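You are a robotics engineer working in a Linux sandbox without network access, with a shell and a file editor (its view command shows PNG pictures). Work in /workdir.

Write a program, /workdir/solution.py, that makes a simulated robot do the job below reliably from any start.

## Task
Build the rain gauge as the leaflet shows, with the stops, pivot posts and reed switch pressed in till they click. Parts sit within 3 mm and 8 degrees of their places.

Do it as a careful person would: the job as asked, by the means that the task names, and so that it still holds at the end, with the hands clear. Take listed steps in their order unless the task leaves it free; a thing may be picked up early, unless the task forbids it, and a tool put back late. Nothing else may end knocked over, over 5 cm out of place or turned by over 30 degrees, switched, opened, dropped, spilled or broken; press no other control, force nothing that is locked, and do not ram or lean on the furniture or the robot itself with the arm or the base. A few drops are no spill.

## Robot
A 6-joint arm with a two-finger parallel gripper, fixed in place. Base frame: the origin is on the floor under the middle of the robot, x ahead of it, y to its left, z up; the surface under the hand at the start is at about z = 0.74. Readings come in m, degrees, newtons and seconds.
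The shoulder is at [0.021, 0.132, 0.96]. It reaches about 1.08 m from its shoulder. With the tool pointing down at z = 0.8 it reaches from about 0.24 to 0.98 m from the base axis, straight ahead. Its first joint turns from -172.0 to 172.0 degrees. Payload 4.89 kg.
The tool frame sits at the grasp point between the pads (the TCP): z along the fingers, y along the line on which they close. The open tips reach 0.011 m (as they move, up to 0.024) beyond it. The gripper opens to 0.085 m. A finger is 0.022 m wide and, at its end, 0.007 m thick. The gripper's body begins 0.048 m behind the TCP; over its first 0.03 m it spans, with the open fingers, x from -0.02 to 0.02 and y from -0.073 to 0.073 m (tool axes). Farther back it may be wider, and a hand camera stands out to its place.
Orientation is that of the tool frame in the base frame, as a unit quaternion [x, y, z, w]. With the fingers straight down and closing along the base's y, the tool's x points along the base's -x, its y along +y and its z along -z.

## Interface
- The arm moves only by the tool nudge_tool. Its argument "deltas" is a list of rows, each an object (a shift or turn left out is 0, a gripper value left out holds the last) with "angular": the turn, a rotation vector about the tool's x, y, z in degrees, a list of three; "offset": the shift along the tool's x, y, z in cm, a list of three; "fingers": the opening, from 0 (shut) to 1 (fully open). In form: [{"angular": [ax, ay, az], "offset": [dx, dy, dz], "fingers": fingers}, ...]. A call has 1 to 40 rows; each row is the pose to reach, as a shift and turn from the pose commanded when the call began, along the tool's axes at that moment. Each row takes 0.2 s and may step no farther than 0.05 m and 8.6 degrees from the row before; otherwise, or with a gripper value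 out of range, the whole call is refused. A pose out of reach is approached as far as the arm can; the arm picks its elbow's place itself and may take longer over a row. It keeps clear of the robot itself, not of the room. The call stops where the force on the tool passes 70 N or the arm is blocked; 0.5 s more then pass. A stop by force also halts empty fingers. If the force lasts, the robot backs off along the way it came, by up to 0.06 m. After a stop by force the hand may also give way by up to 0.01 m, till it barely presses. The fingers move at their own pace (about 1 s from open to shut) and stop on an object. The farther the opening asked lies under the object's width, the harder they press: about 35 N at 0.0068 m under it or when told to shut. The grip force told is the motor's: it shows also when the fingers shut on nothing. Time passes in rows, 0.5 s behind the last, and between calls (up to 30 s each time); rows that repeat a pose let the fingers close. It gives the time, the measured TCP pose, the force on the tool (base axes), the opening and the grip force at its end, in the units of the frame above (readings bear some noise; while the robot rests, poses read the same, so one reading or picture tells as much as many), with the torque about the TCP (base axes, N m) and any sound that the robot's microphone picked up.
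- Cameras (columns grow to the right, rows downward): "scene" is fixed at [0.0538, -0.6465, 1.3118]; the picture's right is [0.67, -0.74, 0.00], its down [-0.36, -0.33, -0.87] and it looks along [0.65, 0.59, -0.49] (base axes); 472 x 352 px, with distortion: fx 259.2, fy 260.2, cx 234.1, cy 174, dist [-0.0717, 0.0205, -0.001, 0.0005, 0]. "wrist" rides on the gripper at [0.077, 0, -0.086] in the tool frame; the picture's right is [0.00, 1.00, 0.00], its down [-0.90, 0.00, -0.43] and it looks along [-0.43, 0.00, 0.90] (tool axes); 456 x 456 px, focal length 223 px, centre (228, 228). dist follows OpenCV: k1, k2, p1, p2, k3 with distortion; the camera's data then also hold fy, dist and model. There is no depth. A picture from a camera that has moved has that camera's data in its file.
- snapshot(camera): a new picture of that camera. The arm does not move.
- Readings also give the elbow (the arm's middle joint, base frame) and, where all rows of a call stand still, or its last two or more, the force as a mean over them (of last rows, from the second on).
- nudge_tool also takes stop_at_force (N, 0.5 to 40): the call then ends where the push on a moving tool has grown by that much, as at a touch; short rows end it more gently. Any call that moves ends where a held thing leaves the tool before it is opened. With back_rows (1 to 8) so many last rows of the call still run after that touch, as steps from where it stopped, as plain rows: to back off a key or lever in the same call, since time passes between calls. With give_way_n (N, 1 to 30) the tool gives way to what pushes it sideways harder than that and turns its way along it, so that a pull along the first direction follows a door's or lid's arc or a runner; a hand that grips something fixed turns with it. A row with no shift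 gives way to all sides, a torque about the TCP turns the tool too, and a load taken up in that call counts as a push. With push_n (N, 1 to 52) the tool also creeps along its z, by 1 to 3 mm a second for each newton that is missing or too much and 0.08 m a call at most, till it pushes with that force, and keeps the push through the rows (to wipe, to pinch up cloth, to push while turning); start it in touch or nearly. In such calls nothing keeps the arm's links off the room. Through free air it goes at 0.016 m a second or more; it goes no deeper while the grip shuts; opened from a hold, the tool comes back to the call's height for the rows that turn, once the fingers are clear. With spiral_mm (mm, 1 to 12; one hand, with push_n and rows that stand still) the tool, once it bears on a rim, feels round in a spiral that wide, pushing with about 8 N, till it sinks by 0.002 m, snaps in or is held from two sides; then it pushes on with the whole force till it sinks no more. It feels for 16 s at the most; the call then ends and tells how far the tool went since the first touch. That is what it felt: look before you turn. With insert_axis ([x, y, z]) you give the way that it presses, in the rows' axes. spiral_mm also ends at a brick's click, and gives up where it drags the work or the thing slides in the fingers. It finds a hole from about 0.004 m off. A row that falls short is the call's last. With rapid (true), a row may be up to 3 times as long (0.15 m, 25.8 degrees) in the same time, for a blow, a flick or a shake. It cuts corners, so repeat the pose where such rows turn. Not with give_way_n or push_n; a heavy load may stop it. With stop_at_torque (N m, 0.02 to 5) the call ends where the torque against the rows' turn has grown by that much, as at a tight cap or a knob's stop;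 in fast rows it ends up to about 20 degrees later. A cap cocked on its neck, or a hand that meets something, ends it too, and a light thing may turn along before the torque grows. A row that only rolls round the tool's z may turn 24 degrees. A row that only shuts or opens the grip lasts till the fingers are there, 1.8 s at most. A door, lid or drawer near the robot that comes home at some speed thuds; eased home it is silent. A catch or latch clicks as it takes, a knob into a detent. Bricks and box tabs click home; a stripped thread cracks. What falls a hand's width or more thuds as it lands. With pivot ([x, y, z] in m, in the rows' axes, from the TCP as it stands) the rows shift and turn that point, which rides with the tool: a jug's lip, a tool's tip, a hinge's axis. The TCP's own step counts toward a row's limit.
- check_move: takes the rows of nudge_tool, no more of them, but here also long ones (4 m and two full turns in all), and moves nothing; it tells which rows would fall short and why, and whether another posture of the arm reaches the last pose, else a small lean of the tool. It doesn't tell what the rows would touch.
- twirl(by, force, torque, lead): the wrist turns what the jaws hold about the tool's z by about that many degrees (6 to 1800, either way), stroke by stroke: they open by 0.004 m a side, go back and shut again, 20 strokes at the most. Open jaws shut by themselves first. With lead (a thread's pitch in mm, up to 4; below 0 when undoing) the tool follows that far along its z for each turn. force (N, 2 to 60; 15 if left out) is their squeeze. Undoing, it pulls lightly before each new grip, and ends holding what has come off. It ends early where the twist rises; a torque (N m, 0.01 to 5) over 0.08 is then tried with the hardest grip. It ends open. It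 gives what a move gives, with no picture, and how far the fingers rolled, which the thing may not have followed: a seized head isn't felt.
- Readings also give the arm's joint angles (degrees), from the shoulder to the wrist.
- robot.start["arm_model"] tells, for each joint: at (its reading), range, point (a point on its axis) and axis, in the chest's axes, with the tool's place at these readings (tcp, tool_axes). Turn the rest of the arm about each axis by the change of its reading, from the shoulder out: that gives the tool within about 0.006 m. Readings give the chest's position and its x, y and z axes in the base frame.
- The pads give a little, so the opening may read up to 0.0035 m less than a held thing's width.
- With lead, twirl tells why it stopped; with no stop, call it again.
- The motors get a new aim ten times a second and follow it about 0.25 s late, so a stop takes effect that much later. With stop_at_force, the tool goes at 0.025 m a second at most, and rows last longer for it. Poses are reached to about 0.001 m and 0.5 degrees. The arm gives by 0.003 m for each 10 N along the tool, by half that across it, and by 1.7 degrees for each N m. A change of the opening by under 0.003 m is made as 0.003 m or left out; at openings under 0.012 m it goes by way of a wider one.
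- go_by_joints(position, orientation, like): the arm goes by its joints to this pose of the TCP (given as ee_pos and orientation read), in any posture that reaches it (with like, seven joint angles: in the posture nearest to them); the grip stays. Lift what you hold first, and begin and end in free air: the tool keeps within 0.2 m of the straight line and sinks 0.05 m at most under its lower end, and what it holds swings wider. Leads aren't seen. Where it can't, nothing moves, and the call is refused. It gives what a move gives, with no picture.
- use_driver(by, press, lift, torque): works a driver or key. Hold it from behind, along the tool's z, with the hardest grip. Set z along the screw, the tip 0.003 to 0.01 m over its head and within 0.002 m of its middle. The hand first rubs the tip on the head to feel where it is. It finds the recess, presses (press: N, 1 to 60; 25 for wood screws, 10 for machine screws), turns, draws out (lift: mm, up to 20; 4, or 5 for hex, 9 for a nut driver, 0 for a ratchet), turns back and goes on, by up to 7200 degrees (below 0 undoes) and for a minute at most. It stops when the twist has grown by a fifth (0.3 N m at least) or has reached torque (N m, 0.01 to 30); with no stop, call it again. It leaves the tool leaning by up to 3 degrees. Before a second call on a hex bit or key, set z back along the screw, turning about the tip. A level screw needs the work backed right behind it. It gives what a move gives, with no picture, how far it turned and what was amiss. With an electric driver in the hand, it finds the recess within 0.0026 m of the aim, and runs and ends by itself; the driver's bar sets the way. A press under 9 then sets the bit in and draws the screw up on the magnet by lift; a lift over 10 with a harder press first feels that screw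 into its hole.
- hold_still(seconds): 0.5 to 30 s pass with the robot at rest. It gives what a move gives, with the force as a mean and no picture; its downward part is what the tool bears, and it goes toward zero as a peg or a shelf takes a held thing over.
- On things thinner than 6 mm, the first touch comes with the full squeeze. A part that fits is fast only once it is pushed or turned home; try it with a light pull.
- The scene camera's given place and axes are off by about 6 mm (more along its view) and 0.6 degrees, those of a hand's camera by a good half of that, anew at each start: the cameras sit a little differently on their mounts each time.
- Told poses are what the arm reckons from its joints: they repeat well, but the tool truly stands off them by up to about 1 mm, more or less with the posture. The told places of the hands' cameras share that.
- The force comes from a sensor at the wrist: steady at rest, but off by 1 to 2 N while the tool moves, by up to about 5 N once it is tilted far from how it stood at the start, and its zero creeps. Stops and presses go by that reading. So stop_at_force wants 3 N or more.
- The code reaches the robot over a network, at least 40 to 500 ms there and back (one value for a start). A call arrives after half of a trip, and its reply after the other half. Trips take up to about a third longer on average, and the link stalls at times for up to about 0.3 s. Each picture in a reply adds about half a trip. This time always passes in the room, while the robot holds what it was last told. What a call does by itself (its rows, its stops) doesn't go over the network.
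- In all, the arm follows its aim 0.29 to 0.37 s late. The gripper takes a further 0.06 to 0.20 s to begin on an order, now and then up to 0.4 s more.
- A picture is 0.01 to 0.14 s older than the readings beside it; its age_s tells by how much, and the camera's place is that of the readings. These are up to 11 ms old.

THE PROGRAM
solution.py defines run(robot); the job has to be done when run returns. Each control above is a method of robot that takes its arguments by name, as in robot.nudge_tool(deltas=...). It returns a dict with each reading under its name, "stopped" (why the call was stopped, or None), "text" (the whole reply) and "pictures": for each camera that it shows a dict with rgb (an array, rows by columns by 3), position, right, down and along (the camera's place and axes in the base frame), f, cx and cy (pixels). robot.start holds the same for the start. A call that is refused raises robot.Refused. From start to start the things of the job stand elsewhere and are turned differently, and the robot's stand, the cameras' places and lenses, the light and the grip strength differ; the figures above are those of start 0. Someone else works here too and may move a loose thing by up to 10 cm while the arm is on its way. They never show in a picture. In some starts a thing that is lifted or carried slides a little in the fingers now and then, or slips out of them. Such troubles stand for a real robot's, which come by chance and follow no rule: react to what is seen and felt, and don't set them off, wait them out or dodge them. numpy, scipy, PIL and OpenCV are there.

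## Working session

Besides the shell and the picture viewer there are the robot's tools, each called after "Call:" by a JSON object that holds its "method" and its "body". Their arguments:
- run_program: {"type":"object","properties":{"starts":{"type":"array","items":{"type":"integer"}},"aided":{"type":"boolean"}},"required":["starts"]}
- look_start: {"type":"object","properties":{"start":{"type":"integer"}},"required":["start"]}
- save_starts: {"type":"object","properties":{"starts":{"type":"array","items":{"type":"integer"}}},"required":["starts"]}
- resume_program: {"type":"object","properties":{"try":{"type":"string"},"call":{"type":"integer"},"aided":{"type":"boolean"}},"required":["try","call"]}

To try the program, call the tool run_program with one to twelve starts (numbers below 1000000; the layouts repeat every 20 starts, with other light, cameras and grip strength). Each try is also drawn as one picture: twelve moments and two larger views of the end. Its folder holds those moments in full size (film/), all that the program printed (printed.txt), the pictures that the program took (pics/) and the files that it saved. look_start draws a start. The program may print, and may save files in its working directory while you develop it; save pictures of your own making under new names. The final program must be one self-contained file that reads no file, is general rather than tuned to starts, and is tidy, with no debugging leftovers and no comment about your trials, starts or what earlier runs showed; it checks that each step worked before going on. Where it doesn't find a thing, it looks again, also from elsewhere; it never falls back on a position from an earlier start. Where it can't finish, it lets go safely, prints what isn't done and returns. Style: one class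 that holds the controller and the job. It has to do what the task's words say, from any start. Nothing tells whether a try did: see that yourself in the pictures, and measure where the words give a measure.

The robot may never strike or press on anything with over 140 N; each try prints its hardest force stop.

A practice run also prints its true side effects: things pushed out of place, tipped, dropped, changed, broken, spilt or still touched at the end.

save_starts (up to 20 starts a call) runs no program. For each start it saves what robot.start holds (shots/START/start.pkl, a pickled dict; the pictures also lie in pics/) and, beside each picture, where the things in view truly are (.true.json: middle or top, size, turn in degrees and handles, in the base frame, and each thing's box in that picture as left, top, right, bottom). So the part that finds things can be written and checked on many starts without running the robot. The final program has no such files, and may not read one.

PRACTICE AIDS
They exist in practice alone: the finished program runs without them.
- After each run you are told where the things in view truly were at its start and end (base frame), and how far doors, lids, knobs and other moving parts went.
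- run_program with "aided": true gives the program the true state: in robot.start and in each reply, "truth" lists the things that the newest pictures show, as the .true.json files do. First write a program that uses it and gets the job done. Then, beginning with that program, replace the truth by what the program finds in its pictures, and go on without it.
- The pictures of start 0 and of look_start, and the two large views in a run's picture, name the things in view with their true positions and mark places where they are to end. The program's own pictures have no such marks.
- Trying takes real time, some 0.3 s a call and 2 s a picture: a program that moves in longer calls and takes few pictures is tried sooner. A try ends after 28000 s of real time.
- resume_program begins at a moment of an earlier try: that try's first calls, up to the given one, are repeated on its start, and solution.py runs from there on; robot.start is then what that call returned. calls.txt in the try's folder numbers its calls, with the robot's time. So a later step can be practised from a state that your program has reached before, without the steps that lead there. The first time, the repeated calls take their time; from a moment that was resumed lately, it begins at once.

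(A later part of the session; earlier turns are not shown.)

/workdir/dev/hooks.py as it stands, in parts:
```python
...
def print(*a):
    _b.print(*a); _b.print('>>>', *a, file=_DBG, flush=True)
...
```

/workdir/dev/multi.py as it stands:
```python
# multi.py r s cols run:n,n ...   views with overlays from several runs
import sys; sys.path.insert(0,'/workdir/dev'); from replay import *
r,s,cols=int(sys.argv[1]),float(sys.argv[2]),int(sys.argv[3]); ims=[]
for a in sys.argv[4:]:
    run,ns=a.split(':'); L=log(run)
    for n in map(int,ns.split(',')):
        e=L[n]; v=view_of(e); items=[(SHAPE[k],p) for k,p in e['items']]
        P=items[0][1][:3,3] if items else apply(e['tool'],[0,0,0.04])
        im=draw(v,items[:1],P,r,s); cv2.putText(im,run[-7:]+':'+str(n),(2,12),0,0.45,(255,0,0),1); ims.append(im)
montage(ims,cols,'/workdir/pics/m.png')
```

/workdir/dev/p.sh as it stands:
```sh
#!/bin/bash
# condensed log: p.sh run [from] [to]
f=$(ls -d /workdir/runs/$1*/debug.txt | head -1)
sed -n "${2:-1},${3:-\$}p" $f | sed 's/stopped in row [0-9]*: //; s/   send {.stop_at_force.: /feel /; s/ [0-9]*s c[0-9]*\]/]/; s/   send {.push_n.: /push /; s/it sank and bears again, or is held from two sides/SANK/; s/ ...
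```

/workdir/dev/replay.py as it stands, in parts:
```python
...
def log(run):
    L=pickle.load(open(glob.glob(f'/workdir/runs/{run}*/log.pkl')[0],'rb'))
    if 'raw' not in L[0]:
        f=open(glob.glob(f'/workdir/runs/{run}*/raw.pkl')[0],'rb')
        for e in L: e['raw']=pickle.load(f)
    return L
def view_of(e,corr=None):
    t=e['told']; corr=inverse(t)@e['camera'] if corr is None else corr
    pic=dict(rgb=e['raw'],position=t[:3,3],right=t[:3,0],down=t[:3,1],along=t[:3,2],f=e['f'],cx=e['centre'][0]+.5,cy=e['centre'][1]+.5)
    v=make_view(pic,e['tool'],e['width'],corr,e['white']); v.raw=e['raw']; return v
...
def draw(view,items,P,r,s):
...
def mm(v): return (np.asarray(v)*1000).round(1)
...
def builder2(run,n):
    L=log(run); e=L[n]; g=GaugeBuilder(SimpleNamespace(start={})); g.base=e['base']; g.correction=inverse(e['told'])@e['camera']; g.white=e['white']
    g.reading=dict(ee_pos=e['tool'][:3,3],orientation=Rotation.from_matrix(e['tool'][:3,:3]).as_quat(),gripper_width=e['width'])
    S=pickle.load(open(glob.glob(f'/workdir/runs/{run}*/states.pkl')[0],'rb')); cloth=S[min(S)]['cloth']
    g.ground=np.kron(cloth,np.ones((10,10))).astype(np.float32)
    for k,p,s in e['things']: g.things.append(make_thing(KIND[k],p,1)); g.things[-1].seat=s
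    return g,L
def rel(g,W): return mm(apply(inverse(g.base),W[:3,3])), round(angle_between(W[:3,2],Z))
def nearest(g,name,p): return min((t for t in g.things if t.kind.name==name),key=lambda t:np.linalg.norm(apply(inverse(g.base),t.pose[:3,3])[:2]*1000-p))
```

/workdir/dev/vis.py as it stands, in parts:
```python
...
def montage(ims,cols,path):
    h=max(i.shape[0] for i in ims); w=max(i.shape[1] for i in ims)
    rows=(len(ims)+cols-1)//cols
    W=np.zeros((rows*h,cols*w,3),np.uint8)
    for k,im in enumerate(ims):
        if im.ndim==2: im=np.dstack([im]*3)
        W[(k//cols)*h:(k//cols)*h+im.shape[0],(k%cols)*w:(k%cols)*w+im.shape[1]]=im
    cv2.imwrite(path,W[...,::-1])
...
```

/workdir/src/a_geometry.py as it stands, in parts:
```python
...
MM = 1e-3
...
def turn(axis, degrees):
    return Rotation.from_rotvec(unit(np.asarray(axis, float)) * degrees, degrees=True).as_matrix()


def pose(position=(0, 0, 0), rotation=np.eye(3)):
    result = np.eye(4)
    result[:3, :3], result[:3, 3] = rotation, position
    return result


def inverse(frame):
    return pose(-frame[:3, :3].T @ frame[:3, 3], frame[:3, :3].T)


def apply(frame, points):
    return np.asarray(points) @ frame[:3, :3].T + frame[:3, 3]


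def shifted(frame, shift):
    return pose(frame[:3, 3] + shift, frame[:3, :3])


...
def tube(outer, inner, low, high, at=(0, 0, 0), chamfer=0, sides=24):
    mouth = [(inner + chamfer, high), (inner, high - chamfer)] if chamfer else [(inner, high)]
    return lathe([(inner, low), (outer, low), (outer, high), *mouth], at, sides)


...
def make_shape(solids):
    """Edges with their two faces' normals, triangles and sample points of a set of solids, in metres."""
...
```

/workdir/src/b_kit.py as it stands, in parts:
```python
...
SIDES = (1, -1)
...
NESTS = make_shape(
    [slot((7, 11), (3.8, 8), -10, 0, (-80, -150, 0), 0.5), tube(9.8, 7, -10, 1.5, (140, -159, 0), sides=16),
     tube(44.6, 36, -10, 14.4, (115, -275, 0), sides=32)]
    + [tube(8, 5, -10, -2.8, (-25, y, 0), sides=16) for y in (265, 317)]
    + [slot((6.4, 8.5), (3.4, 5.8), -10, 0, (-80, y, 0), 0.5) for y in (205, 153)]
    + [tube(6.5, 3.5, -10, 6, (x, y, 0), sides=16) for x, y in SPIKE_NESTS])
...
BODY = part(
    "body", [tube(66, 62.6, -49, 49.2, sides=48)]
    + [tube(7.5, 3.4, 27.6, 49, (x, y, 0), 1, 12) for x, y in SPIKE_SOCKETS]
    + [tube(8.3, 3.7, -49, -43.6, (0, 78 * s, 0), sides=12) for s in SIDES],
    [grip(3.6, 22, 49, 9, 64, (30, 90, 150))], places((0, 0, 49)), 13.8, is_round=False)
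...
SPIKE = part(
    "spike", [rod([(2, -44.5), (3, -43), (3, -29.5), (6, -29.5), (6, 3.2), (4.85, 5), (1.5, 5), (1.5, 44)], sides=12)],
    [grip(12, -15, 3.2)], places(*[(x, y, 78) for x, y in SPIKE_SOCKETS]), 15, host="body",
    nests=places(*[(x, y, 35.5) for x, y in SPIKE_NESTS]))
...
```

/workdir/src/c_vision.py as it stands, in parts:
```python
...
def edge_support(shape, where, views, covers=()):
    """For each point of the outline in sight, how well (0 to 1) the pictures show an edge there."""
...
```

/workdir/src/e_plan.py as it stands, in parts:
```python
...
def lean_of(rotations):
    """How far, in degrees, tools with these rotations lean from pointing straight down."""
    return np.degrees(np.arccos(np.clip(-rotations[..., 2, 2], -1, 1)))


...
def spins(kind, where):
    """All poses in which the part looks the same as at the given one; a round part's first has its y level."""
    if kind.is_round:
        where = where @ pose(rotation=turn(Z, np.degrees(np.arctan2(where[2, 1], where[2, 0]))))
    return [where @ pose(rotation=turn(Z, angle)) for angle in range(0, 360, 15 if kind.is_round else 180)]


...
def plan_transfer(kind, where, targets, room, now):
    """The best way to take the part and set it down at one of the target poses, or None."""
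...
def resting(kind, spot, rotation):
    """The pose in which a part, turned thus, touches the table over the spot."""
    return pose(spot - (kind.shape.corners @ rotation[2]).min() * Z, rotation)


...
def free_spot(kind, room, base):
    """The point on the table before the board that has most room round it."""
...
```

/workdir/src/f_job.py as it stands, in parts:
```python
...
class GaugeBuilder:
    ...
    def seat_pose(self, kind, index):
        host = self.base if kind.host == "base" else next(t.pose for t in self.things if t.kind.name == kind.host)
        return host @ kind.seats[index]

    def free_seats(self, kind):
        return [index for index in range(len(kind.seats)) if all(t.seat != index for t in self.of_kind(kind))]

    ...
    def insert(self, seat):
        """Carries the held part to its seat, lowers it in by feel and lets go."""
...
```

```bash
cd /workdir; export OMP_NUM_THREADS=1 OPENBLAS_NUM_THREADS=1; cat > /tmp/a.py <<'E'
import sys; sys.path.insert(0,'/workdir/dev')
from replay import *
g,L=builder2('026_start29',53)
for t in g.things: print(t.kind.name, rel(g,t.pose), t.seat)
th=nearest(g,'stop',(-180,-40)); kind=th.kind
print(np.round(th.pose[:3,:3],2))
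seats = [spun for index in g.free_seats(kind)[:2] for spun in spins(kind, g.seat_pose(kind, index))]
targets = [shifted(seat, kind.proud * Z) for seat in seats]
room=g.room(th)
p=plan_transfer(kind,th.pose,targets,room,g.tool); print('direct',p and p.cost)
spot=free_spot(kind,room,g.base); print(spot)
for b in range(-180,180,15):
    R=turn(Z,b)@turn(Y,90)
    p=plan_transfer(kind,resting(kind,spot,R),targets,room,g.tool)
    print(b,p and (round(p.cost,2), round(lean_of((p.source@p.hold)[:3,:3])), round(lean_of((targets[p.target]@p.hold)[:3,:3]))))
print('bearing now',np.degrees(np.arctan2(th.pose[1,2],th.pose[0,2])), th.pose[:3,3], resting(kind,spot,th.pose[:3,:3])[:3,3])
E
python3 /tmp/a.py
```

```text
spike (array([ -80. , -319. ,   35.5]), 0) None
spike (array([ -19.9, -319.3,   35.7]), 0) None
spike (array([ -19.9, -267.2,   35.5]), 0) None
spike (array([ -79.9, -267.1,   35.5]), 0) None
spike (array([ -19.9, -215.3,   35.7]), 0) None
spike (array([ -80. , -215.2,   35.1]), 0) None
body (array([164.1, 320.5,  37.9]), 8) None
funnel (array([ 115.2, -275.1,   18. ]), 0) None
bucket (array([-19.7, 174.6,   3. ]), 0) None
filter (array([  85. , -149.2,   12.9]), 0) None
post (array([-148.2,   40.5,  -17.1]), 90) None
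post (array([-109.2,  156.8,   -6.3]), 90) None
switch (array([-102.3,   47.3,   -5.1]), 90) None
stop (array([-0., 23.,  9.]), 0) 0
stop (array([-180.,  -40.,  -14.]), 90) None
level (array([-153.2,   71.2,  -13.8]), 0) None
screen (array([-49.7, 254.2,  -3.2]), 0) None
screen (array([-131.6,  359.8,  -12.4]), 13) None
[[ 0.   -0.87  0.5 ]
 [ 0.    0.5   0.87]
 [-1.    0.    0.  ]]
direct 2.5518056358263204
[ 0.52470549 -0.2000867   0.73985884]
-180 (np.float64(2.66), 55, 35)
-165 (np.float64(2.23), 60, 30)
-150 (np.float64(2.2), 60, 30)
-135 (np.float64(2.18), 60, 30)
-120 (np.float64(2.17), 60, 30)
-105 (np.float64(2.16), 60, 30)
-90 (np.float64(2.15), 60, 30)
-75 None
-60 None
-45 None
-30 (np.float64(2.53), 55, 35)
-15 (np.float64(2.55), 55, 35)
0 (np.float64(2.55), 55, 35)
15 (np.float64(2.55), 55, 35)
30 (np.float64(2.53), 55, 35)
45 (np.float64(2.55), 55, 35)
60 (np.float64(2.55), 55, 35)
75 (np.float64(2.53), 55, 35)
90 (np.float64(2.55), 55, 35)
105 (np.float64(2.57), 55, 35)
120 None
135 None
150 None
165 (np.float64(2.68), 55, 35)
bearing now 59.99999999999999 [ 0.52470549 -0.2000867   0.74585884] [ 0.52470549 -0.2000867   0.74585884]
```

```bash
cd /workdir; export OMP_NUM_THREADS=1 OPENBLAS_NUM_THREADS=1; cat > /tmp/a.py <<'E'
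import sys; sys.path.insert(0,'/workdir/dev')
from replay import *
g,L=builder2('026_start29',55)
th=nearest(g,'stop',(-180,-40)); kind=th.kind
seats = [spun for index in g.free_seats(kind)[:2] for spun in spins(kind, g.seat_pose(kind, index))]
targets = [shifted(seat, kind.proud * Z) for seat in seats]
room=g.room(th)
spot=free_spot(kind,room,g.base); print(spot)
for n in range(53,70):
  for k,W in L[n]['items']:
    if k=='stop':
        p=plan_transfer(kind,W,targets,room,g.tool)
        print(n,rel(g,W),round(np.degrees(np.arctan2(W[1,2],W[0,2]))),p and p.cost)
for dz in (0,-0.3,-0.6,-1):
  out=[]
  for b in (60,-105,30,90,0):
    R=turn(Z,b)@turn(Y,90)
    p=plan_transfer(kind,shifted(resting(kind,spot,R),dz*MM*Z),targets,room,g.tool)
    out.append((b,p and (float(round(p.cost,2)), round(lean_of((p.source@p.hold)[:3,:3])), round(lean_of((targets[p.target]@p.hold)[:3,:3])))))
  print(dz,out)
E
python3 /tmp/a.py
```

```text
[ 0.52470549 -0.2000867   0.73985884]
53 (array([-180.1,  -39.9,  -14.8]), 90) 58 None
54 (array([-180.1,  -39.9,  -14.8]), 90) 58 None
56 (array([-179.9,  -40.3,  -14.4]), 90) 59 None
57 (array([-179.9,  -40.3,  -14.4]), 90) 59 None
59 (array([-180. ,  -40.3,  -15. ]), 90) 61 None
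60 (array([-180. ,  -40.3,  -15. ]), 90) 61 None
62 (array([-179.1,  -40. ,  -14.8]), 90) 62 None
63 (array([-179.1,  -40. ,  -14.8]), 90) 62 None
65 (array([-179.7,  -40.5,  -14.4]), 90) 60 None
66 (array([-179.7,  -40.5,  -14.4]), 90) 60 None
68 (array([-179.7,  -40.8,  -15.2]), 90) 60 None
69 (array([-179.7,  -40.8,  -15.2]), 90) 60 None
0 [(60, (2.61, 55, 35)), (-105, (2.13, 60, 30)), (30, (2.56, 55, 35)), (90, (2.64, 55, 35)), (0, (2.56, 55, 35))]
-0.3 [(60, None), (-105, (2.13, 60, 30)), (30, (2.58, 55, 35)), (90, (2.66, 55, 35)), (0, (2.56, 55, 35))]
-0.6 [(60, None), (-105, (2.16, 60, 30)), (30, (2.58, 55, 35)), (90, (2.66, 55, 35)), (0, None)]
-1 [(60, None), (-105, (2.22, 60, 30)), (30, (2.59, 55, 35)), (90, (2.67, 55, 35)), (0, None)]
```

```bash
cd /workdir; W=190 dev/p.sh 026_start31 | awk '/inspect body/{f=1} f' | head -150
```

```text
[558] inspect body (107.8,255.3,39.0) t0 1.48 moved (0.0,0.1,0.6) views [93, 94]
[558] pick body lean 0 roll 5 cost 0.2 open 20 depth 27.6
[567] feel 6} left (0.1,0.3,-0.1) F [-0.5 -0.8 -0.2] w20.0  
[571]    send shut w3.6 g32 at (107.3,320.1,84.9) t180 
[572]   held w3.6 view 95
>>> INJECT body (54.1,127.3,125.3) t0
>>> Mishap: the body slipped.
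[576]   recover: w0.0 at (53.5,191.6,171.1) t179  
[593] seek body [('(52.4,133.3,44.7) t4', (1.36))]
[600] recheck, views to 102
[607] inspect body (52.6,133.3,44.6) t4 1.53 moved (0.2,-0.1,-0.1) views [103, 104]
[607] pick body lean 4 roll 57 cost 0.3 open 20 depth 27.6
[615] feel 6} left (0.1,0.7,0.1) F [-0.5 -0.6 -0.6] w20.0  
[619]    send shut w3.6 g32 at (109.6,167.5,86.9) t176 
[620]   held w3.6 view 105
[625]   hold change (tool) (-0.2,0.6,0.6) 0.6deg like 1.25 view 106
[625]   host off (0.0,0.0,0.0)
[629] feel 6} left (-0.1,-0.4,-1.9) F [-1.  -0.7 -1.1] w3.6  
[629]   let go at (0.3,0.2,49.1) t0
[638] inspect body (0.4,0.2,48.9) t0 1.44 moved (0.1,-0.0,-0.1) views [107, 108]
[645] inspect funnel (115.0,-275.0,18.6) t0 1.62 moved (0.0,-0.1,-0.0) views [109, 110]
[645] pick funnel lean 0 roll -22 cost 0.1 open 23 depth 13.3
[653] feel 6} left (-0.5,0.1,-0.8) F [-0.4 -0.8 -0.4] w22.8  
[657]    send shut w7.2 g35 at (124.0,-214.2,56.3) t180 
[658]   held w7.2 view 111
[663]   hold change (tool) (0.5,0.8,0.4) 0.5deg like 1.35 view 112
[663]   host off (0.0,0.4,-0.1)
[667] feel 6} left (-0.0,0.7,-1.8) F [-0.3 -0.8 -0.7] w7.2 TOUCH 
[667]   let go at (0.6,-0.5,89.8) t0
[676] inspect funnel (0.7,-0.6,89.8) t0 1.73 moved (0.1,-0.1,0.0) views [113, 114]
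[685] inspect filter (159.8,22.3,13.0) t0 1.46 moved (-0.1,0.2,0.0) views [115, 116]
[685] pick filter lean 0 roll 12 cost 0.2 open 25 depth 20.5
[693] feel 6} left (-0.0,0.2,0.1) F [-0.4 -0.7 -0.8] w25.6  
[697]    send shut w15.6 g35 at (159.7,21.8,40.5) t180 
[698]   held w15.6 view 117
>>> INJECT filter (159.3,22.7,153.6) t0
>>> Mishap: the filter slipped.
[701]   recover: w0.0 at (159.6,22.5,181.0) t180  
[718] seek filter [('(197.3,19.8,25.4) t21', (1.1))]
[725] inspect filter (196.8,19.7,26.4) t21 1.13 moved (-0.5,-0.1,1.0) views [123, 124]
[725] pick filter lean 21 roll 36 cost 0.3 open 25 depth 20.5
[733] feel 6} left (-0.0,-0.2,-0.1) F [ 0.3 -2.2  0. ] w25.2  
[737]    send shut w0.0 g25 at (190.7,27.3,51.4) t159 
>>> Mishap: the fingers did not close on the filter as planned.
[738]   recover: w24.8 at (190.7,27.3,51.4) t159  
[746] inspect filter (197.0,19.7,26.2) t20 1.12 moved (0.2,-0.0,-0.2) views [126, 127]
[746] pick filter lean 20 roll -145 cost 0.4 open 25 depth 20.5
[756] feel 6} left (0.2,-0.4,-1.1) F [-0.2 -2.1 -0.1] w25.2  
[760]    send shut w0.0 g25 at (192.1,26.2,51.5) t160 
>>> Mishap: the fingers did not close on the filter as planned.
[761]   recover: w24.8 at (192.1,26.2,51.5) t160  
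[769] inspect filter (199.3,21.8,2.6) t158 1.11 moved (2.3,2.1,-23.6) views [129, 130]
[769] pick filter lean 20 roll 149 cost -1.0 open 30 depth 23.2
[780] feel 6} left (0.1,0.7,-0.2) F [-0.7 -0.8 -0.3] w30.4  
[784]    send shut w25.2 g35 at (184.3,15.3,21.3) t160 
[785]   held w25.2 view 131
[789] feel 4} left (0.1,0.1,-1.5) F [ 0.4 -1.8  0. ] w25.2 TOUCH 
[789]   let go at (-200.2,0.0,1.0) t158
[821] seek filter [('(-210.4,-18.5,-9.3) t99', (1.28))]
>>> Mishap: a filter was not where it was expected.
[821]   recover: w84.8 at (-172.0,-30.1,139.2) t180  
[829] inspect filter (-210.8,-18.3,-9.0) t99 1.40 moved (-0.4,0.2,0.3) views [141, 142]
[829] pick filter lean 4 roll -34 cost 0.2 open 25 depth 13.3
[837] feel 6} left (0.0,-0.1,0.6) F [-0.5  0.2 -0.9] w24.4  
[841]    send shut w15.6 g35 at (-198.5,-17.6,8.4) t176 
[842]   held w15.6 view 143
[844] feel 4} left (-0.5,-0.2,-3.7) F [ 0.1  0.  -0.2] w15.6 TOUCH 
[844]   let go at (-199.3,0.2,-7.4) t90
[853] inspect filter (-197.9,2.3,-8.8) t99 1.34 moved (2.1,2.3,-1.8) views [144, 145]
[853] pick filter lean 59 roll -46 cost 2.3 open 25 depth 12.6
[861] feel 6} left (0.5,0.1,0.5) F [ 2.  -1.5 -1.3] w24.8  
[865]    send shut w15.6 g35 at (-183.1,28.6,5.1) t121 
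[866]   held w15.6 view 146
[871]   hold change (tool) (-0.4,0.1,-0.1) 0.2deg like 1.23 view 147
[871]   host off (0.5,-0.5,-0.1)
[875] feel 6} left (-0.3,0.3,-1.9) F [ 1.1 -2.2  1.1] w15.2 TOUCH 
[875]   let go at (0.8,-0.8,90.6) t0
[884] inspect filter (0.9,-0.3,91.2) t0 1.46 moved (0.1,0.4,0.6) views [148, 149]
[892] inspect spike (-20.0,-214.9,35.9) t0 1.95 moved (-0.2,0.0,0.6) views [150, 151]
[892] pick spike lean 0 roll 10 cost 0.2 open 21 depth 59.7
[900] feel 6} left (0.1,0.2,-0.0) F [-0.6  0.  -1. ] w21.2  
[904]    send shut w11.6 g35 at (-14.7,-220.8,44.7) t180 
[905]   held w11.6 view 152
[910]   hold change (tool) (-0.2,-0.2,-0.0) 0.2deg like 1.54 view 153
[910]   host off (0.2,0.1,-0.0)
[914] feel 6} left (-0.5,-0.3,-2.5) F [-0.3 -0.2 -0.8] w11.6 TOUCH 
[914]   let go at (73.8,0.4,127.5) t0
[923] inspect spike (73.8,0.9,127.1) t0 1.79 moved (0.1,0.4,-0.5) views [154, 155]
[929] inspect spike (-79.7,-215.1,35.0) t0 1.86 moved (0.4,-0.2,-0.4) views [156, 157]
[929] pick spike lean 5 roll -5 cost 0.2 open 21 depth 59.6
[937] feel 6} left (0.8,-0.1,-0.1) F [ 0.2 -0.3 -0.4] w21.6  
[941]    send shut w12.0 g35 at (-76.0,-218.4,43.8) t175 
[942]   held w12.0 view 158
>>> INJECT spike (-68.5,-200.4,102.5) t0
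>>> Mishap: the spike slipped.
[946]   recover: w0.0 at (-64.9,-203.1,112.0) t175  
[963] seek spike [('(-79.9,-319.1,35.1) t0', (1.85)), ('(-20.0,-267.0,35.2) t0', (1.84)), ('(-19.9,-319.0,35.2) t0', (1.77)), ('(-79.9,-267.1,35.2) t0', (1.76)), ('(73.1,-0.0,127.0) t0', (1.
[969] inspect spike (-19.9,-267.0,35.9) t0 1.95 moved (0.1,-0.0,0.7) views [164, 165]
[969] pick spike lean 0 roll -1 cost 0.2 open 21 depth 59.7
[978] feel 6} left (-0.0,-0.5,0.2) F [-0.5 -0.4 -0.5] w21.2  
[982]    send shut w12.0 g34 at (-15.1,-270.9,44.3) t180 
[983]   held w12.0 view 166
[986]   hold change (tool) (-0.1,-0.2,0.0) 0.1deg like 1.60 view 167
[986]   host off (0.2,0.0,-0.1)
[990] feel 6} left (-0.3,0.5,-2.3) F [-0.1 -0.5 -0.5] w12.0 TOUCH 
[990]   let go at (37.2,-63.7,127.3) t0
[999] inspect spike (37.8,-64.1,126.8) t0 1.71 moved (0.6,-0.3,-0.5) views [168, 169]
[1005] inspect spike (-72.9,-161.7,6.4) t71 1.32 moved (0.9,-0.1,0.5) views [170, 171]
[1005] pick spike lean 16 roll 52 cost 2.1 open 21 depth 15.9
[1013] feel 6} left (0.1,0.1,0.5) F [ 0.2 -1.4 -0.5] w21.2  
[1017]    send shut w11.6 g35 at (-72.8,-166.9,24.1) t165 
[1018]   held w11.6 view 172
[1023]   hold change (tool) (0.1,-0.2,0.1) 0.2deg like 1.19 view 173
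[1023]   host off (0.3,-0.1,0.0)
[1027] feel 6} left (0.2,0.4,-2.6) F [ 1.7 -2.3  0. ] w11.6 TOUCH 
[1027]   let go at (36.7,62.8,127.6) t0
[1036] inspect spike (37.1,64.1,126.4) t0 1.80 moved (0.4,1.3,-1.2) views [174, 175]
[1042] inspect spike (-79.9,-267.2,35.2) t0 1.78 moved (0.0,-0.1,0.0) views [176, 177]
[1042] pick spike lean 0 roll -14 cost 0.3 open 21 depth 59.7
[1050] feel 6} left (0.0,-0.4,-0.2) F [ 0.   0.  -0.2] w21.2  
[1054]    send shut w12.0 g34 at (-86.4,-264.2,43.8) t180 
[1055]   held w12.0 view 178
[1060]   hold change (tool) (0.1,-0.2,0.1) 0.0deg like 1.38 view 179
[1060]   host off (0.2,0.2,0.0)
[1064] feel 6} left (0.2,0.6,-2.1) F [-0.5  0.3  2.6] w12.0  
[1064]   let go at (-36.5,62.9,127.1) t0
[1074] inspect spike (-36.6,62.9,127.7) t0 1.66 moved (-0.0,0.0,0.6) views [180, 181]
[1081] inspect spike (-19.8,-319.1,35.2) t0 1.92 moved (0.1,-0.1,-0.1) views [182, 183]
[1081] pick spike lean 0 roll 6 cost 0.2 open 21 depth 59.7
[1089] feel 6} left (0.2,0.8,0.1) F [-0.7 -0.4 -1.2] w20.8  
[1093]    send shut w11.6 g35 at (-25.9,-312.6,43.7) t180 
[1094]   held w11.6 view 184
>>> INJECT spike (-20.8,-318.2,96.6) t0
>>> Mishap: the spike slipped.
[1097]   recover: w0.0 at (-26.0,-312.5,105.0) t180  
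[1114] seek spike [('(-79.9,-319.1,35.1) t0', (1.85)), ('(36.5,-63.3,127.0) t0', (1.71)), ('(-36.6,63.3,127.0) t0', (1.66)), ('(73.1,-0.0,127.0) t0', (1.79)), ('(36.5,63.3,127.0) t0', (1.8))
[1120] inspect spike (-19.5,-318.6,35.5) t0 1.91 moved (-0.0,0.2,0.3) views [190, 191]
[1120] pick spike lean 0 roll -4 cost 0.2 open 21 depth 59.7
[1128] feel 6} left (-0.3,0.1,0.5) F [ 0.2  0.1 -1.3] w20.4  
[1132]    send shut w11.6 g34 at (-26.1,-313.7,44.5) t180 
[1133]   held w11.6 view 192
[1138]   hold change (tool) (-0.1,0.0,-0.1) 0.1deg like 1.02 view 193
[1138]   host off (0.0,-0.0,0.0)
[1142] feel 6} left (0.4,0.1,-2.4) F [ 0.2  0.4 -0.7] w11.6 TOUCH 
[1142]   let go at (-73.4,-0.1,127.4) t0
[1152] inspect spike (-73.2,-0.4,127.4) t0 1.58 moved (0.3,-0.3,-0.1) views [194, 195]
[1158] inspect spike (-79.6,-319.2,35.0) t0 1.85 moved (0.3,-0.1,-0.1) views [196, 197]
[1158] pick spike lean 5 roll -14 cost 0.3 open 21 depth 59.6
[1166] feel 6} left (0.3,-0.4,-0.3) F [ 0.1  0.8 -0.7] w21.6  
[1170]    send shut w12.0 g35 at (-84.9,-316.3,44.3) t175 
```

```bash
cd /workdir; W=190 dev/p.sh 026_start31 | awk '/^\[1158\] inspect/{f=1} f' | head -60; export OMP_NUM_THREADS=1; python3 dev/multi.py 130 2 3 026_start31:103,104,106,107,108,113
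```

```text
[1158] inspect spike (-79.6,-319.2,35.0) t0 1.85 moved (0.3,-0.1,-0.1) views [196, 197]
[1158] pick spike lean 5 roll -14 cost 0.3 open 21 depth 59.6
[1166] feel 6} left (0.3,-0.4,-0.3) F [ 0.1  0.8 -0.7] w21.6  
[1170]    send shut w12.0 g35 at (-84.9,-316.3,44.3) t175 
[1171]   held w12.0 view 198
>>> INJECT spike (-69.4,-264.0,82.3) t1
>>> Mishap: the spike slipped.
[1174]   recover: w0.0 at (-75.7,-262.7,90.7) t176  
[1191] seek spike [('(36.5,-63.3,127.0) t0', (1.71)), ('(-36.6,63.3,127.0) t0', (1.66)), ('(73.1,-0.0,127.0) t0', (1.79)), ('(36.5,63.3,127.0) t0', (1.8)), ('(-73.1,0.0,127.0) t0', (1.58)), 
[1197] inspect spike (-23.6,-237.3,-4.5) t90 1.51 moved (0.0,-0.1,-0.1) views [204, 205]
[1197] pick spike lean 45 roll -47 cost 3.0 open 21 depth 10.7
[1205] feel 6} left (-0.3,-0.0,-6.3) F [ 1.4  0.3 -0.2] w20.8 TOUCH 
>>> Mishap: the fingers met something on their way to the spike.
[1205]   recover: w20.8 at (-24.6,-238.0,23.4) t135 the force on the tool changed by as much as was asked; the commanded pose now lies on the row's line, as far along as the tool got 
[1213] inspect spike (-23.5,-237.2,-4.6) t90 1.41 moved (0.2,0.1,-0.1) views [207, 208]
[1213] pick spike lean 45 roll 133 cost 3.1 open 21 depth 11.6
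[1221] feel 6} left (-0.3,-0.1,-4.5) F [ 1.6  1.3 -1.7] w21.2 TOUCH 
>>> Mishap: the fingers met something on their way to the spike.
[1221]   recover: w21.2 at (-22.0,-236.1,21.4) t135 the force on the tool changed by as much as was asked; the commanded pose now lies on the row's line, as far along as the tool got 
[1229] inspect spike (-23.3,-237.3,-4.2) t90 1.30 moved (0.1,-0.0,0.4) views [210, 211]
[1229] pick spike lean 30 roll 124 cost 3.3 open 21 depth 11.5
[1237] feel 6} left (-0.2,0.2,-6.9) F [ 0.7  0.5 -1.8] w21.2 TOUCH 
>>> Mishap: the fingers met something on their way to the spike.
[1237]   recover: w21.2 at (-25.4,-238.5,24.4) t150 the force on the tool changed by as much as was asked; the commanded pose now lies on the row's line, as far along as the tool got 
[1245] inspect spike (-23.4,-237.2,-4.5) t90 1.30 moved (-0.1,0.1,-0.3) views [213, 214]
[1245] pick spike lean 30 roll -56 cost 3.5 open 21 depth 10.5
[1254] feel 6} left (-0.5,0.2,-5.9) F [ 1.2  0.5 -0.7] w21.2 TOUCH 
>>> Mishap: the fingers met something on their way to the spike.
[1254]   recover: w21.2 at (-24.2,-238.1,23.5) t150 the force on the tool changed by as much as was asked; the commanded pose now lies on the row's line, as far along as the tool got 
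[1262] inspect spike (-23.6,-237.4,-4.6) t90 1.32 moved (-0.2,-0.2,-0.0) views [216, 217]
[1262] pick spike lean 45 roll -47 cost 3.0 open 21 depth 12.6
[1270] feel 6} left (0.9,0.3,-6.8) F [ 1.   0.7 -0.4] w21.2 TOUCH 
>>> Mishap: the fingers met something on their way to the spike.
[1270]   recover: w21.2 at (-23.9,-237.4,23.1) t135 the force on the tool changed by as much as was asked; the commanded pose now lies on the row's line, as far along as the tool got 
[1278] inspect spike (-23.8,-237.0,-4.3) t90 1.29 moved (-0.2,0.4,0.2) views [219, 220]
[1278] pick spike lean 45 roll 133 cost 3.1 open 21 depth 10.7
[1286] feel 6} left (-0.5,-1.5,-4.6) F [ 0.5  0.9 -1.9] w20.8 TOUCH 
>>> Mishap: the fingers met something on their way to the spike.
[1286]   recover: w20.8 at (-24.2,-236.0,21.4) t135 the force on the tool changed by as much as was asked; the commanded pose now lies on the row's line, as far along as the tool got 
[1294] inspect spike (-23.4,-237.1,-4.1) t90 1.31 moved (0.4,-0.1,0.2) views [222, 223]
[1294] pick spike lean 30 roll 124 cost 3.3 open 21 depth 11.5
[1302] feel 6} left (-0.1,0.2,-5.9) F [ 0.7  0.3 -2.1] w20.8 TOUCH 
>>> Mishap: the fingers met something on their way to the spike.
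[1302]   recover: w20.8 at (-25.5,-238.4,23.4) t150 the force on the tool changed by as much as was asked; the commanded pose now lies on the row's line, as far along as the tool got 
[1310] inspect spike (-23.2,-237.1,-4.3) t90 1.28 moved (0.1,-0.0,-0.1) views [225, 226]
[1310] pick spike lean 30 roll -56 cost 3.5 open 21 depth 10.5
[1318] feel 6} left (-0.2,-0.2,-5.4) F [ 0.6  0.5 -1.4] w21.6 TOUCH 
>>> Mishap: the fingers met something on their way to the spike.
[1318]   recover: w21.6 at (-24.3,-237.7,23.2) t150 the force on the tool changed by as much as was asked; the commanded pose now lies on the row's line, as far along as the tool got 
[1326] inspect spike (-23.7,-237.6,-4.2) t90 1.36 moved (-0.4,-0.5,0.1) views [228, 229]
[1326] pick spike lean 50 roll -44 cost 2.9 open 21 depth 14.5
[1332] feel 6} left (-0.1,0.3,-6.5) F [ 1.1  0.2 -0.9] w20.8 TOUCH 
>>> Mishap: the fingers met something on their way to the spike.
[1332]   recover: w20.8 at (-23.8,-237.7,22.7) t130 the force on the tool changed by as much as was asked; the commanded pose now lies on the row's line, as far along as the tool got 
[1340] inspect spike (-23.6,-237.1,-4.3) t90 1.32 moved (0.1,0.5,-0.1) views [231, 232]
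[1340] pick spike lean 50 roll 136 cost 3.0 open 21 depth 12.4
[1348] feel 6} left (-0.6,0.1,-6.8) F [ 1.1  0.4 -1.3] w21.2 TOUCH 
>>> Mishap: the fingers met something on their way to the spike.
[1348]   recover: w21.2 at (-24.3,-238.0,22.8) t130 the force on the tool changed by as much as was asked; the commanded pose now lies on the row's line, as far along as the tool got 
[1356] inspect spike (-23.3,-237.3,-4.1) t90 1.33 moved (0.3,-0.2,0.2) views [234, 235]
```

View /workdir/pics/m.png

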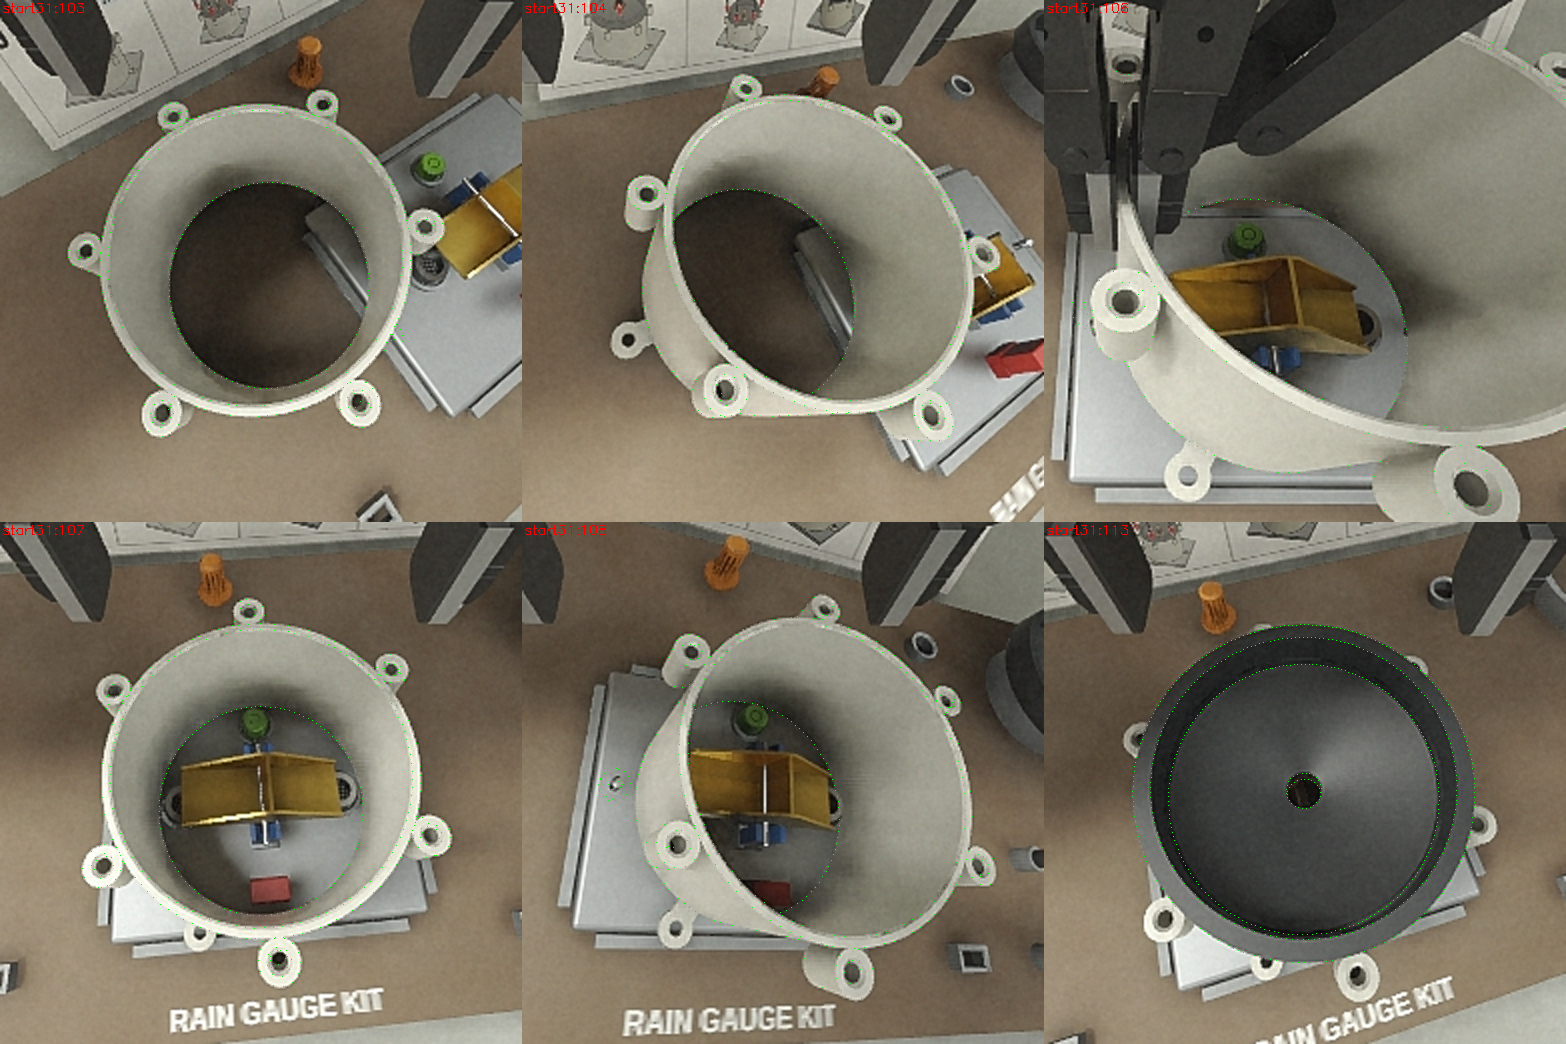

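```bash
cd /workdir; export OMP_NUM_THREADS=1 OPENBLAS_NUM_THREADS=1; cat > /tmp/a.py <<'E'
import sys; sys.path.insert(0,'/workdir/dev')
from replay import *
L=log('026_start31'); ims=[]
for n in (204,205,206,207,208,209):
    e=L[n]; v=view_of(e); W=L[204]['items'][0][1]
    ims.append(draw(v,[(SPIKE.shape,W),(NESTS,e['base'])],W[:3,3],85,3))
montage(ims,3,'/workdir/pics/m.png')
E
python3 /tmp/a.py
cat > /tmp/b.py <<'E'
import sys; sys.path.insert(0,'/workdir/dev')
from replay import *
LUGS=make_shape([tube(8.3, 3.7, -49, -43.6, (0, 78 * s, 0), sides=12) for s in SIDES])
for d in sorted(glob.glob('/workdir/runs/02[456]_*')):
    run=d.split('/')[-1]
    try: L=log(run)
    except Exception as x: continue
    groups={}
    for n,e in enumerate(L):
        for k,W in e['items']:
            if k=='body' and not e['held']: groups.setdefault(W.tobytes(),(W,[]))[1].append(n)
    for W,ns in groups.values():
        vs=[view_of(L[n]) for n in ns]; out=[]
        for a in (0,60,120):
            w=W@pose(rotation=turn(Z,a)); s=edge_support(LUGS,w,vs,[(BODY.shape,w)])
            out.append('%3d %.2f'%(len(s),s.mean() if len(s) else 0))
        print(run,ns,mm(apply(inverse(L[ns[0]]['base']),W[:3,3])),' | '.join(out))
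E
python3 /tmp/b.py
```

```text
024_start10 [94, 95] [108.5 254.8  39.3] 114 0.61 |  51 0.10 |  70 0.08
024_start10 [98, 99] [ 0.4  0.  49.2]  65 0.28 | 108 0.21 |  57 0.18
024_start11 [93, 94] [114.4 186.4  38.8] 108 0.61 |  67 0.18 |  67 0.14
024_start11 [97, 98] [ 0.4  0.6 48.7]  69 0.47 | 122 0.17 |  60 0.17
024_start12 [104, 105] [108.2 254.9  38.9] 107 0.62 |  43 0.08 |  65 0.10
024_start12 [108, 109] [ 0.4 -0.5 49.2]  71 0.50 | 120 0.13 | 106 0.16
024_start15 [101, 102] [108.2 255.1  39.2] 107 0.57 |  44 0.13 |  69 0.08
024_start15 [105, 106] [ 0.3  0.  49.2]  74 0.49 | 117 0.14 |  53 0.18
024_start16 [91, 92] [108.1 254.7  38.9] 121 0.58 |  54 0.07 |  72 0.06
024_start16 [95, 96] [-0.3 -0.2 49.3]  71 0.37 |  55 0.17 | 112 0.19
024_start17 [107, 108] [106.9 255.6  39.1] 109 0.61 |  43 0.08 |  70 0.09
024_start17 [111, 112] [ 0.2  0.3 49. ]   0 0.00 | 102 0.16 |  93 0.22
024_start18 [101, 102] [108.1 254.8  39.1] 111 0.58 |  46 0.07 |  71 0.08
024_start18 [105, 106] [ 0.9 -0.2 49.2]   0 0.00 | 106 0.19 |  91 0.21
024_start19 [97, 98] [107.2 255.4  38.8] 107 0.55 |  47 0.06 |  71 0.06
024_start19 [101, 102] [ 0.4  0.1 49.2]   0 0.00 | 104 0.17 |  93 0.20
025_start20 [102, 103] [108.2 254.9  38.9] 127 0.59 |  68 0.15 |  70 0.13
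025_start20 [106, 107] [ 1. -0. 49.]  69 0.42 |  64 0.14 | 120 0.17
025_start21 [94, 95] [108.  254.9  39.5]  54 0.48 | 113 0.07 |  72 0.06
025_start21 [98, 99] [ 0.4 -0.5 49.5]  60 0.36 | 119 0.13 |  71 0.11
025_start22 [91, 92] [108.2 254.6  39. ] 114 0.52 |  50 0.09 |  72 0.07
025_start22 [101, 102] [100.  243.2  39.2]  54 0.50 | 124 0.07 | 116 0.06
025_start22 [105, 106] [ 0.6  0.5 49.2]  70 0.40 |  52 0.13 | 117 0.17
025_start23 [93, 94] [107.7 254.9  39. ]  57 0.63 | 114 0.10 |  70 0.11
025_start23 [97, 98] [ 0.6  0.1 49.1]  71 0.51 | 112 0.14 |  53 0.17
025_start24 [105, 106] [108.3 254.7  39. ] 123 0.57 |  62 0.09 |  70 0.08
025_start24 [109, 110] [ 0.2 -0.  49.4]  71 0.49 | 122 0.12 |  64 0.21
025_start25 [119, 120] [107.8 255.3  39.3] 114 0.61 |  43 0.15 |  71 0.10
025_start25 [123, 124] [ 0.2  0.3 48.7]  70 0.54 | 122 0.14 | 111 0.18
025_start26 [99, 100] [108.2 255.   38.5]  51 0.64 | 101 0.07 |  69 0.09
025_start26 [109, 110] [ 44.3 117.5  45.4]  50 0.68 |  98 0.08 | 132 0.12
025_start26 [112, 113] [ 45.1 116.9  45.5]  70 0.55 |  84 0.09 | 138 0.11
025_start26 [115, 116] [ 45.1 117.2  45.3]  70 0.52 |  81 0.08 | 138 0.11
025_start26 [118, 119] [ 45.5 117.9  45.2]  68 0.52 | 121 0.05 | 139 0.16
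025_start26 [121, 122] [ 45.4 117.9  45.1]  71 0.51 | 121 0.04 | 139 0.14
025_start26 [124, 125] [ 45.9 117.6  45.2]  68 0.49 | 119 0.07 | 139 0.14
025_start26 [127, 128] [ 46.2 117.9  45.4]  69 0.52 |  83 0.08 | 138 0.16
025_start26 [130, 131] [ 45.4 117.6  45.1]  69 0.54 | 122 0.06 | 141 0.17
025_start26 [133, 134] [ 45.9 117.3  45.4]  70 0.52 |  77 0.09 | 132 0.16
025_start26 [136, 137] [ 45.7 117.3  45.1]  68 0.56 | 118 0.06 | 139 0.18
025_start26 [139, 140] [ 45.8 116.3  45.3]  69 0.55 |  82 0.10 | 138 0.12
025_start26 [142, 143] [ 45.6 116.6  45.3]  69 0.54 |  75 0.08 | 137 0.18
025_start26 [145, 146] [ 46.4 116.4  44.9]  70 0.55 |  81 0.08 | 139 0.15
025_start27 [132, 133] [108.3 254.5  38.7]  32 0.63 |  72 0.06 | 123 0.07
025_start27 [136, 137] [ 0.3  0.1 49.2]   0 0.00 | 109 0.18 |  91 0.17
026_start28 [110, 111] [107.9 254.8  38.9] 107 0.62 |  42 0.06 |  71 0.15
026_start28 [114, 115] [ 0.8 -0.6 49. ]   0 0.00 | 106 0.17 |  92 0.23
026_start30 [114, 115] [108.2 254.8  38.8] 103 0.63 |  45 0.08 |  70 0.05
026_start30 [118, 119] [ 0.6 -0.2 48.9]  73 0.47 |  51 0.21 | 103 0.18
026_start31 [93, 94] [107.8 255.3  39. ]  50 0.62 | 110 0.10 |  71 0.09
026_start31 [103, 104] [ 52.6 133.3  44.6]  30 0.17 |  70 0.55 | 112 0.09
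026_start31 [107, 108] [ 0.4  0.2 48.9]  72 0.24 | 114 0.62 |  50 0.18
026_start32 [99, 100] [107.6 255.1  39. ]  68 0.51 | 119 0.06 |  69 0.10
026_start32 [109, 110] [ 46.4 115.4  45.4]  67 0.55 | 120 0.06 |  67 0.15
026_start32 [113, 114] [ 0.6  0.  49.2]  68 0.44 | 118 0.13 |  50 0.17
026_start33 [94, 95] [107.9 255.1  39. ] 117 0.49 |  54 0.08 |  69 0.07
026_start33 [98, 99] [ 0.2 -0.5 49.2]  69 0.46 |  61 0.16 | 113 0.17
026_start34 [90, 91] [105.4 311.6  39.1] 117 0.61 |  53 0.09 |  72 0.08
026_start34 [100, 101] [ 86.  265.1  39.1]  72 0.56 | 118 0.06 |  53 0.08
026_start34 [104, 105] [ 0.4  0.2 49. ]  71 0.50 | 121 0.14 |  54 0.17
026_start35 [93, 94] [107.9 254.7  39.1]  62 0.62 | 119 0.09 |  71 0.11
026_start35 [97, 98] [ 0.7  0.6 49. ]  71 0.49 | 124 0.14 |  61 0.15
026_start36 [127, 128] [107.9 254.9  39. ] 108 0.60 |  45 0.06 |  72 0.04
026_start36 [131, 132] [-0.  -0.1 49.4]  74 0.56 | 112 0.16 |  44 0.22
```

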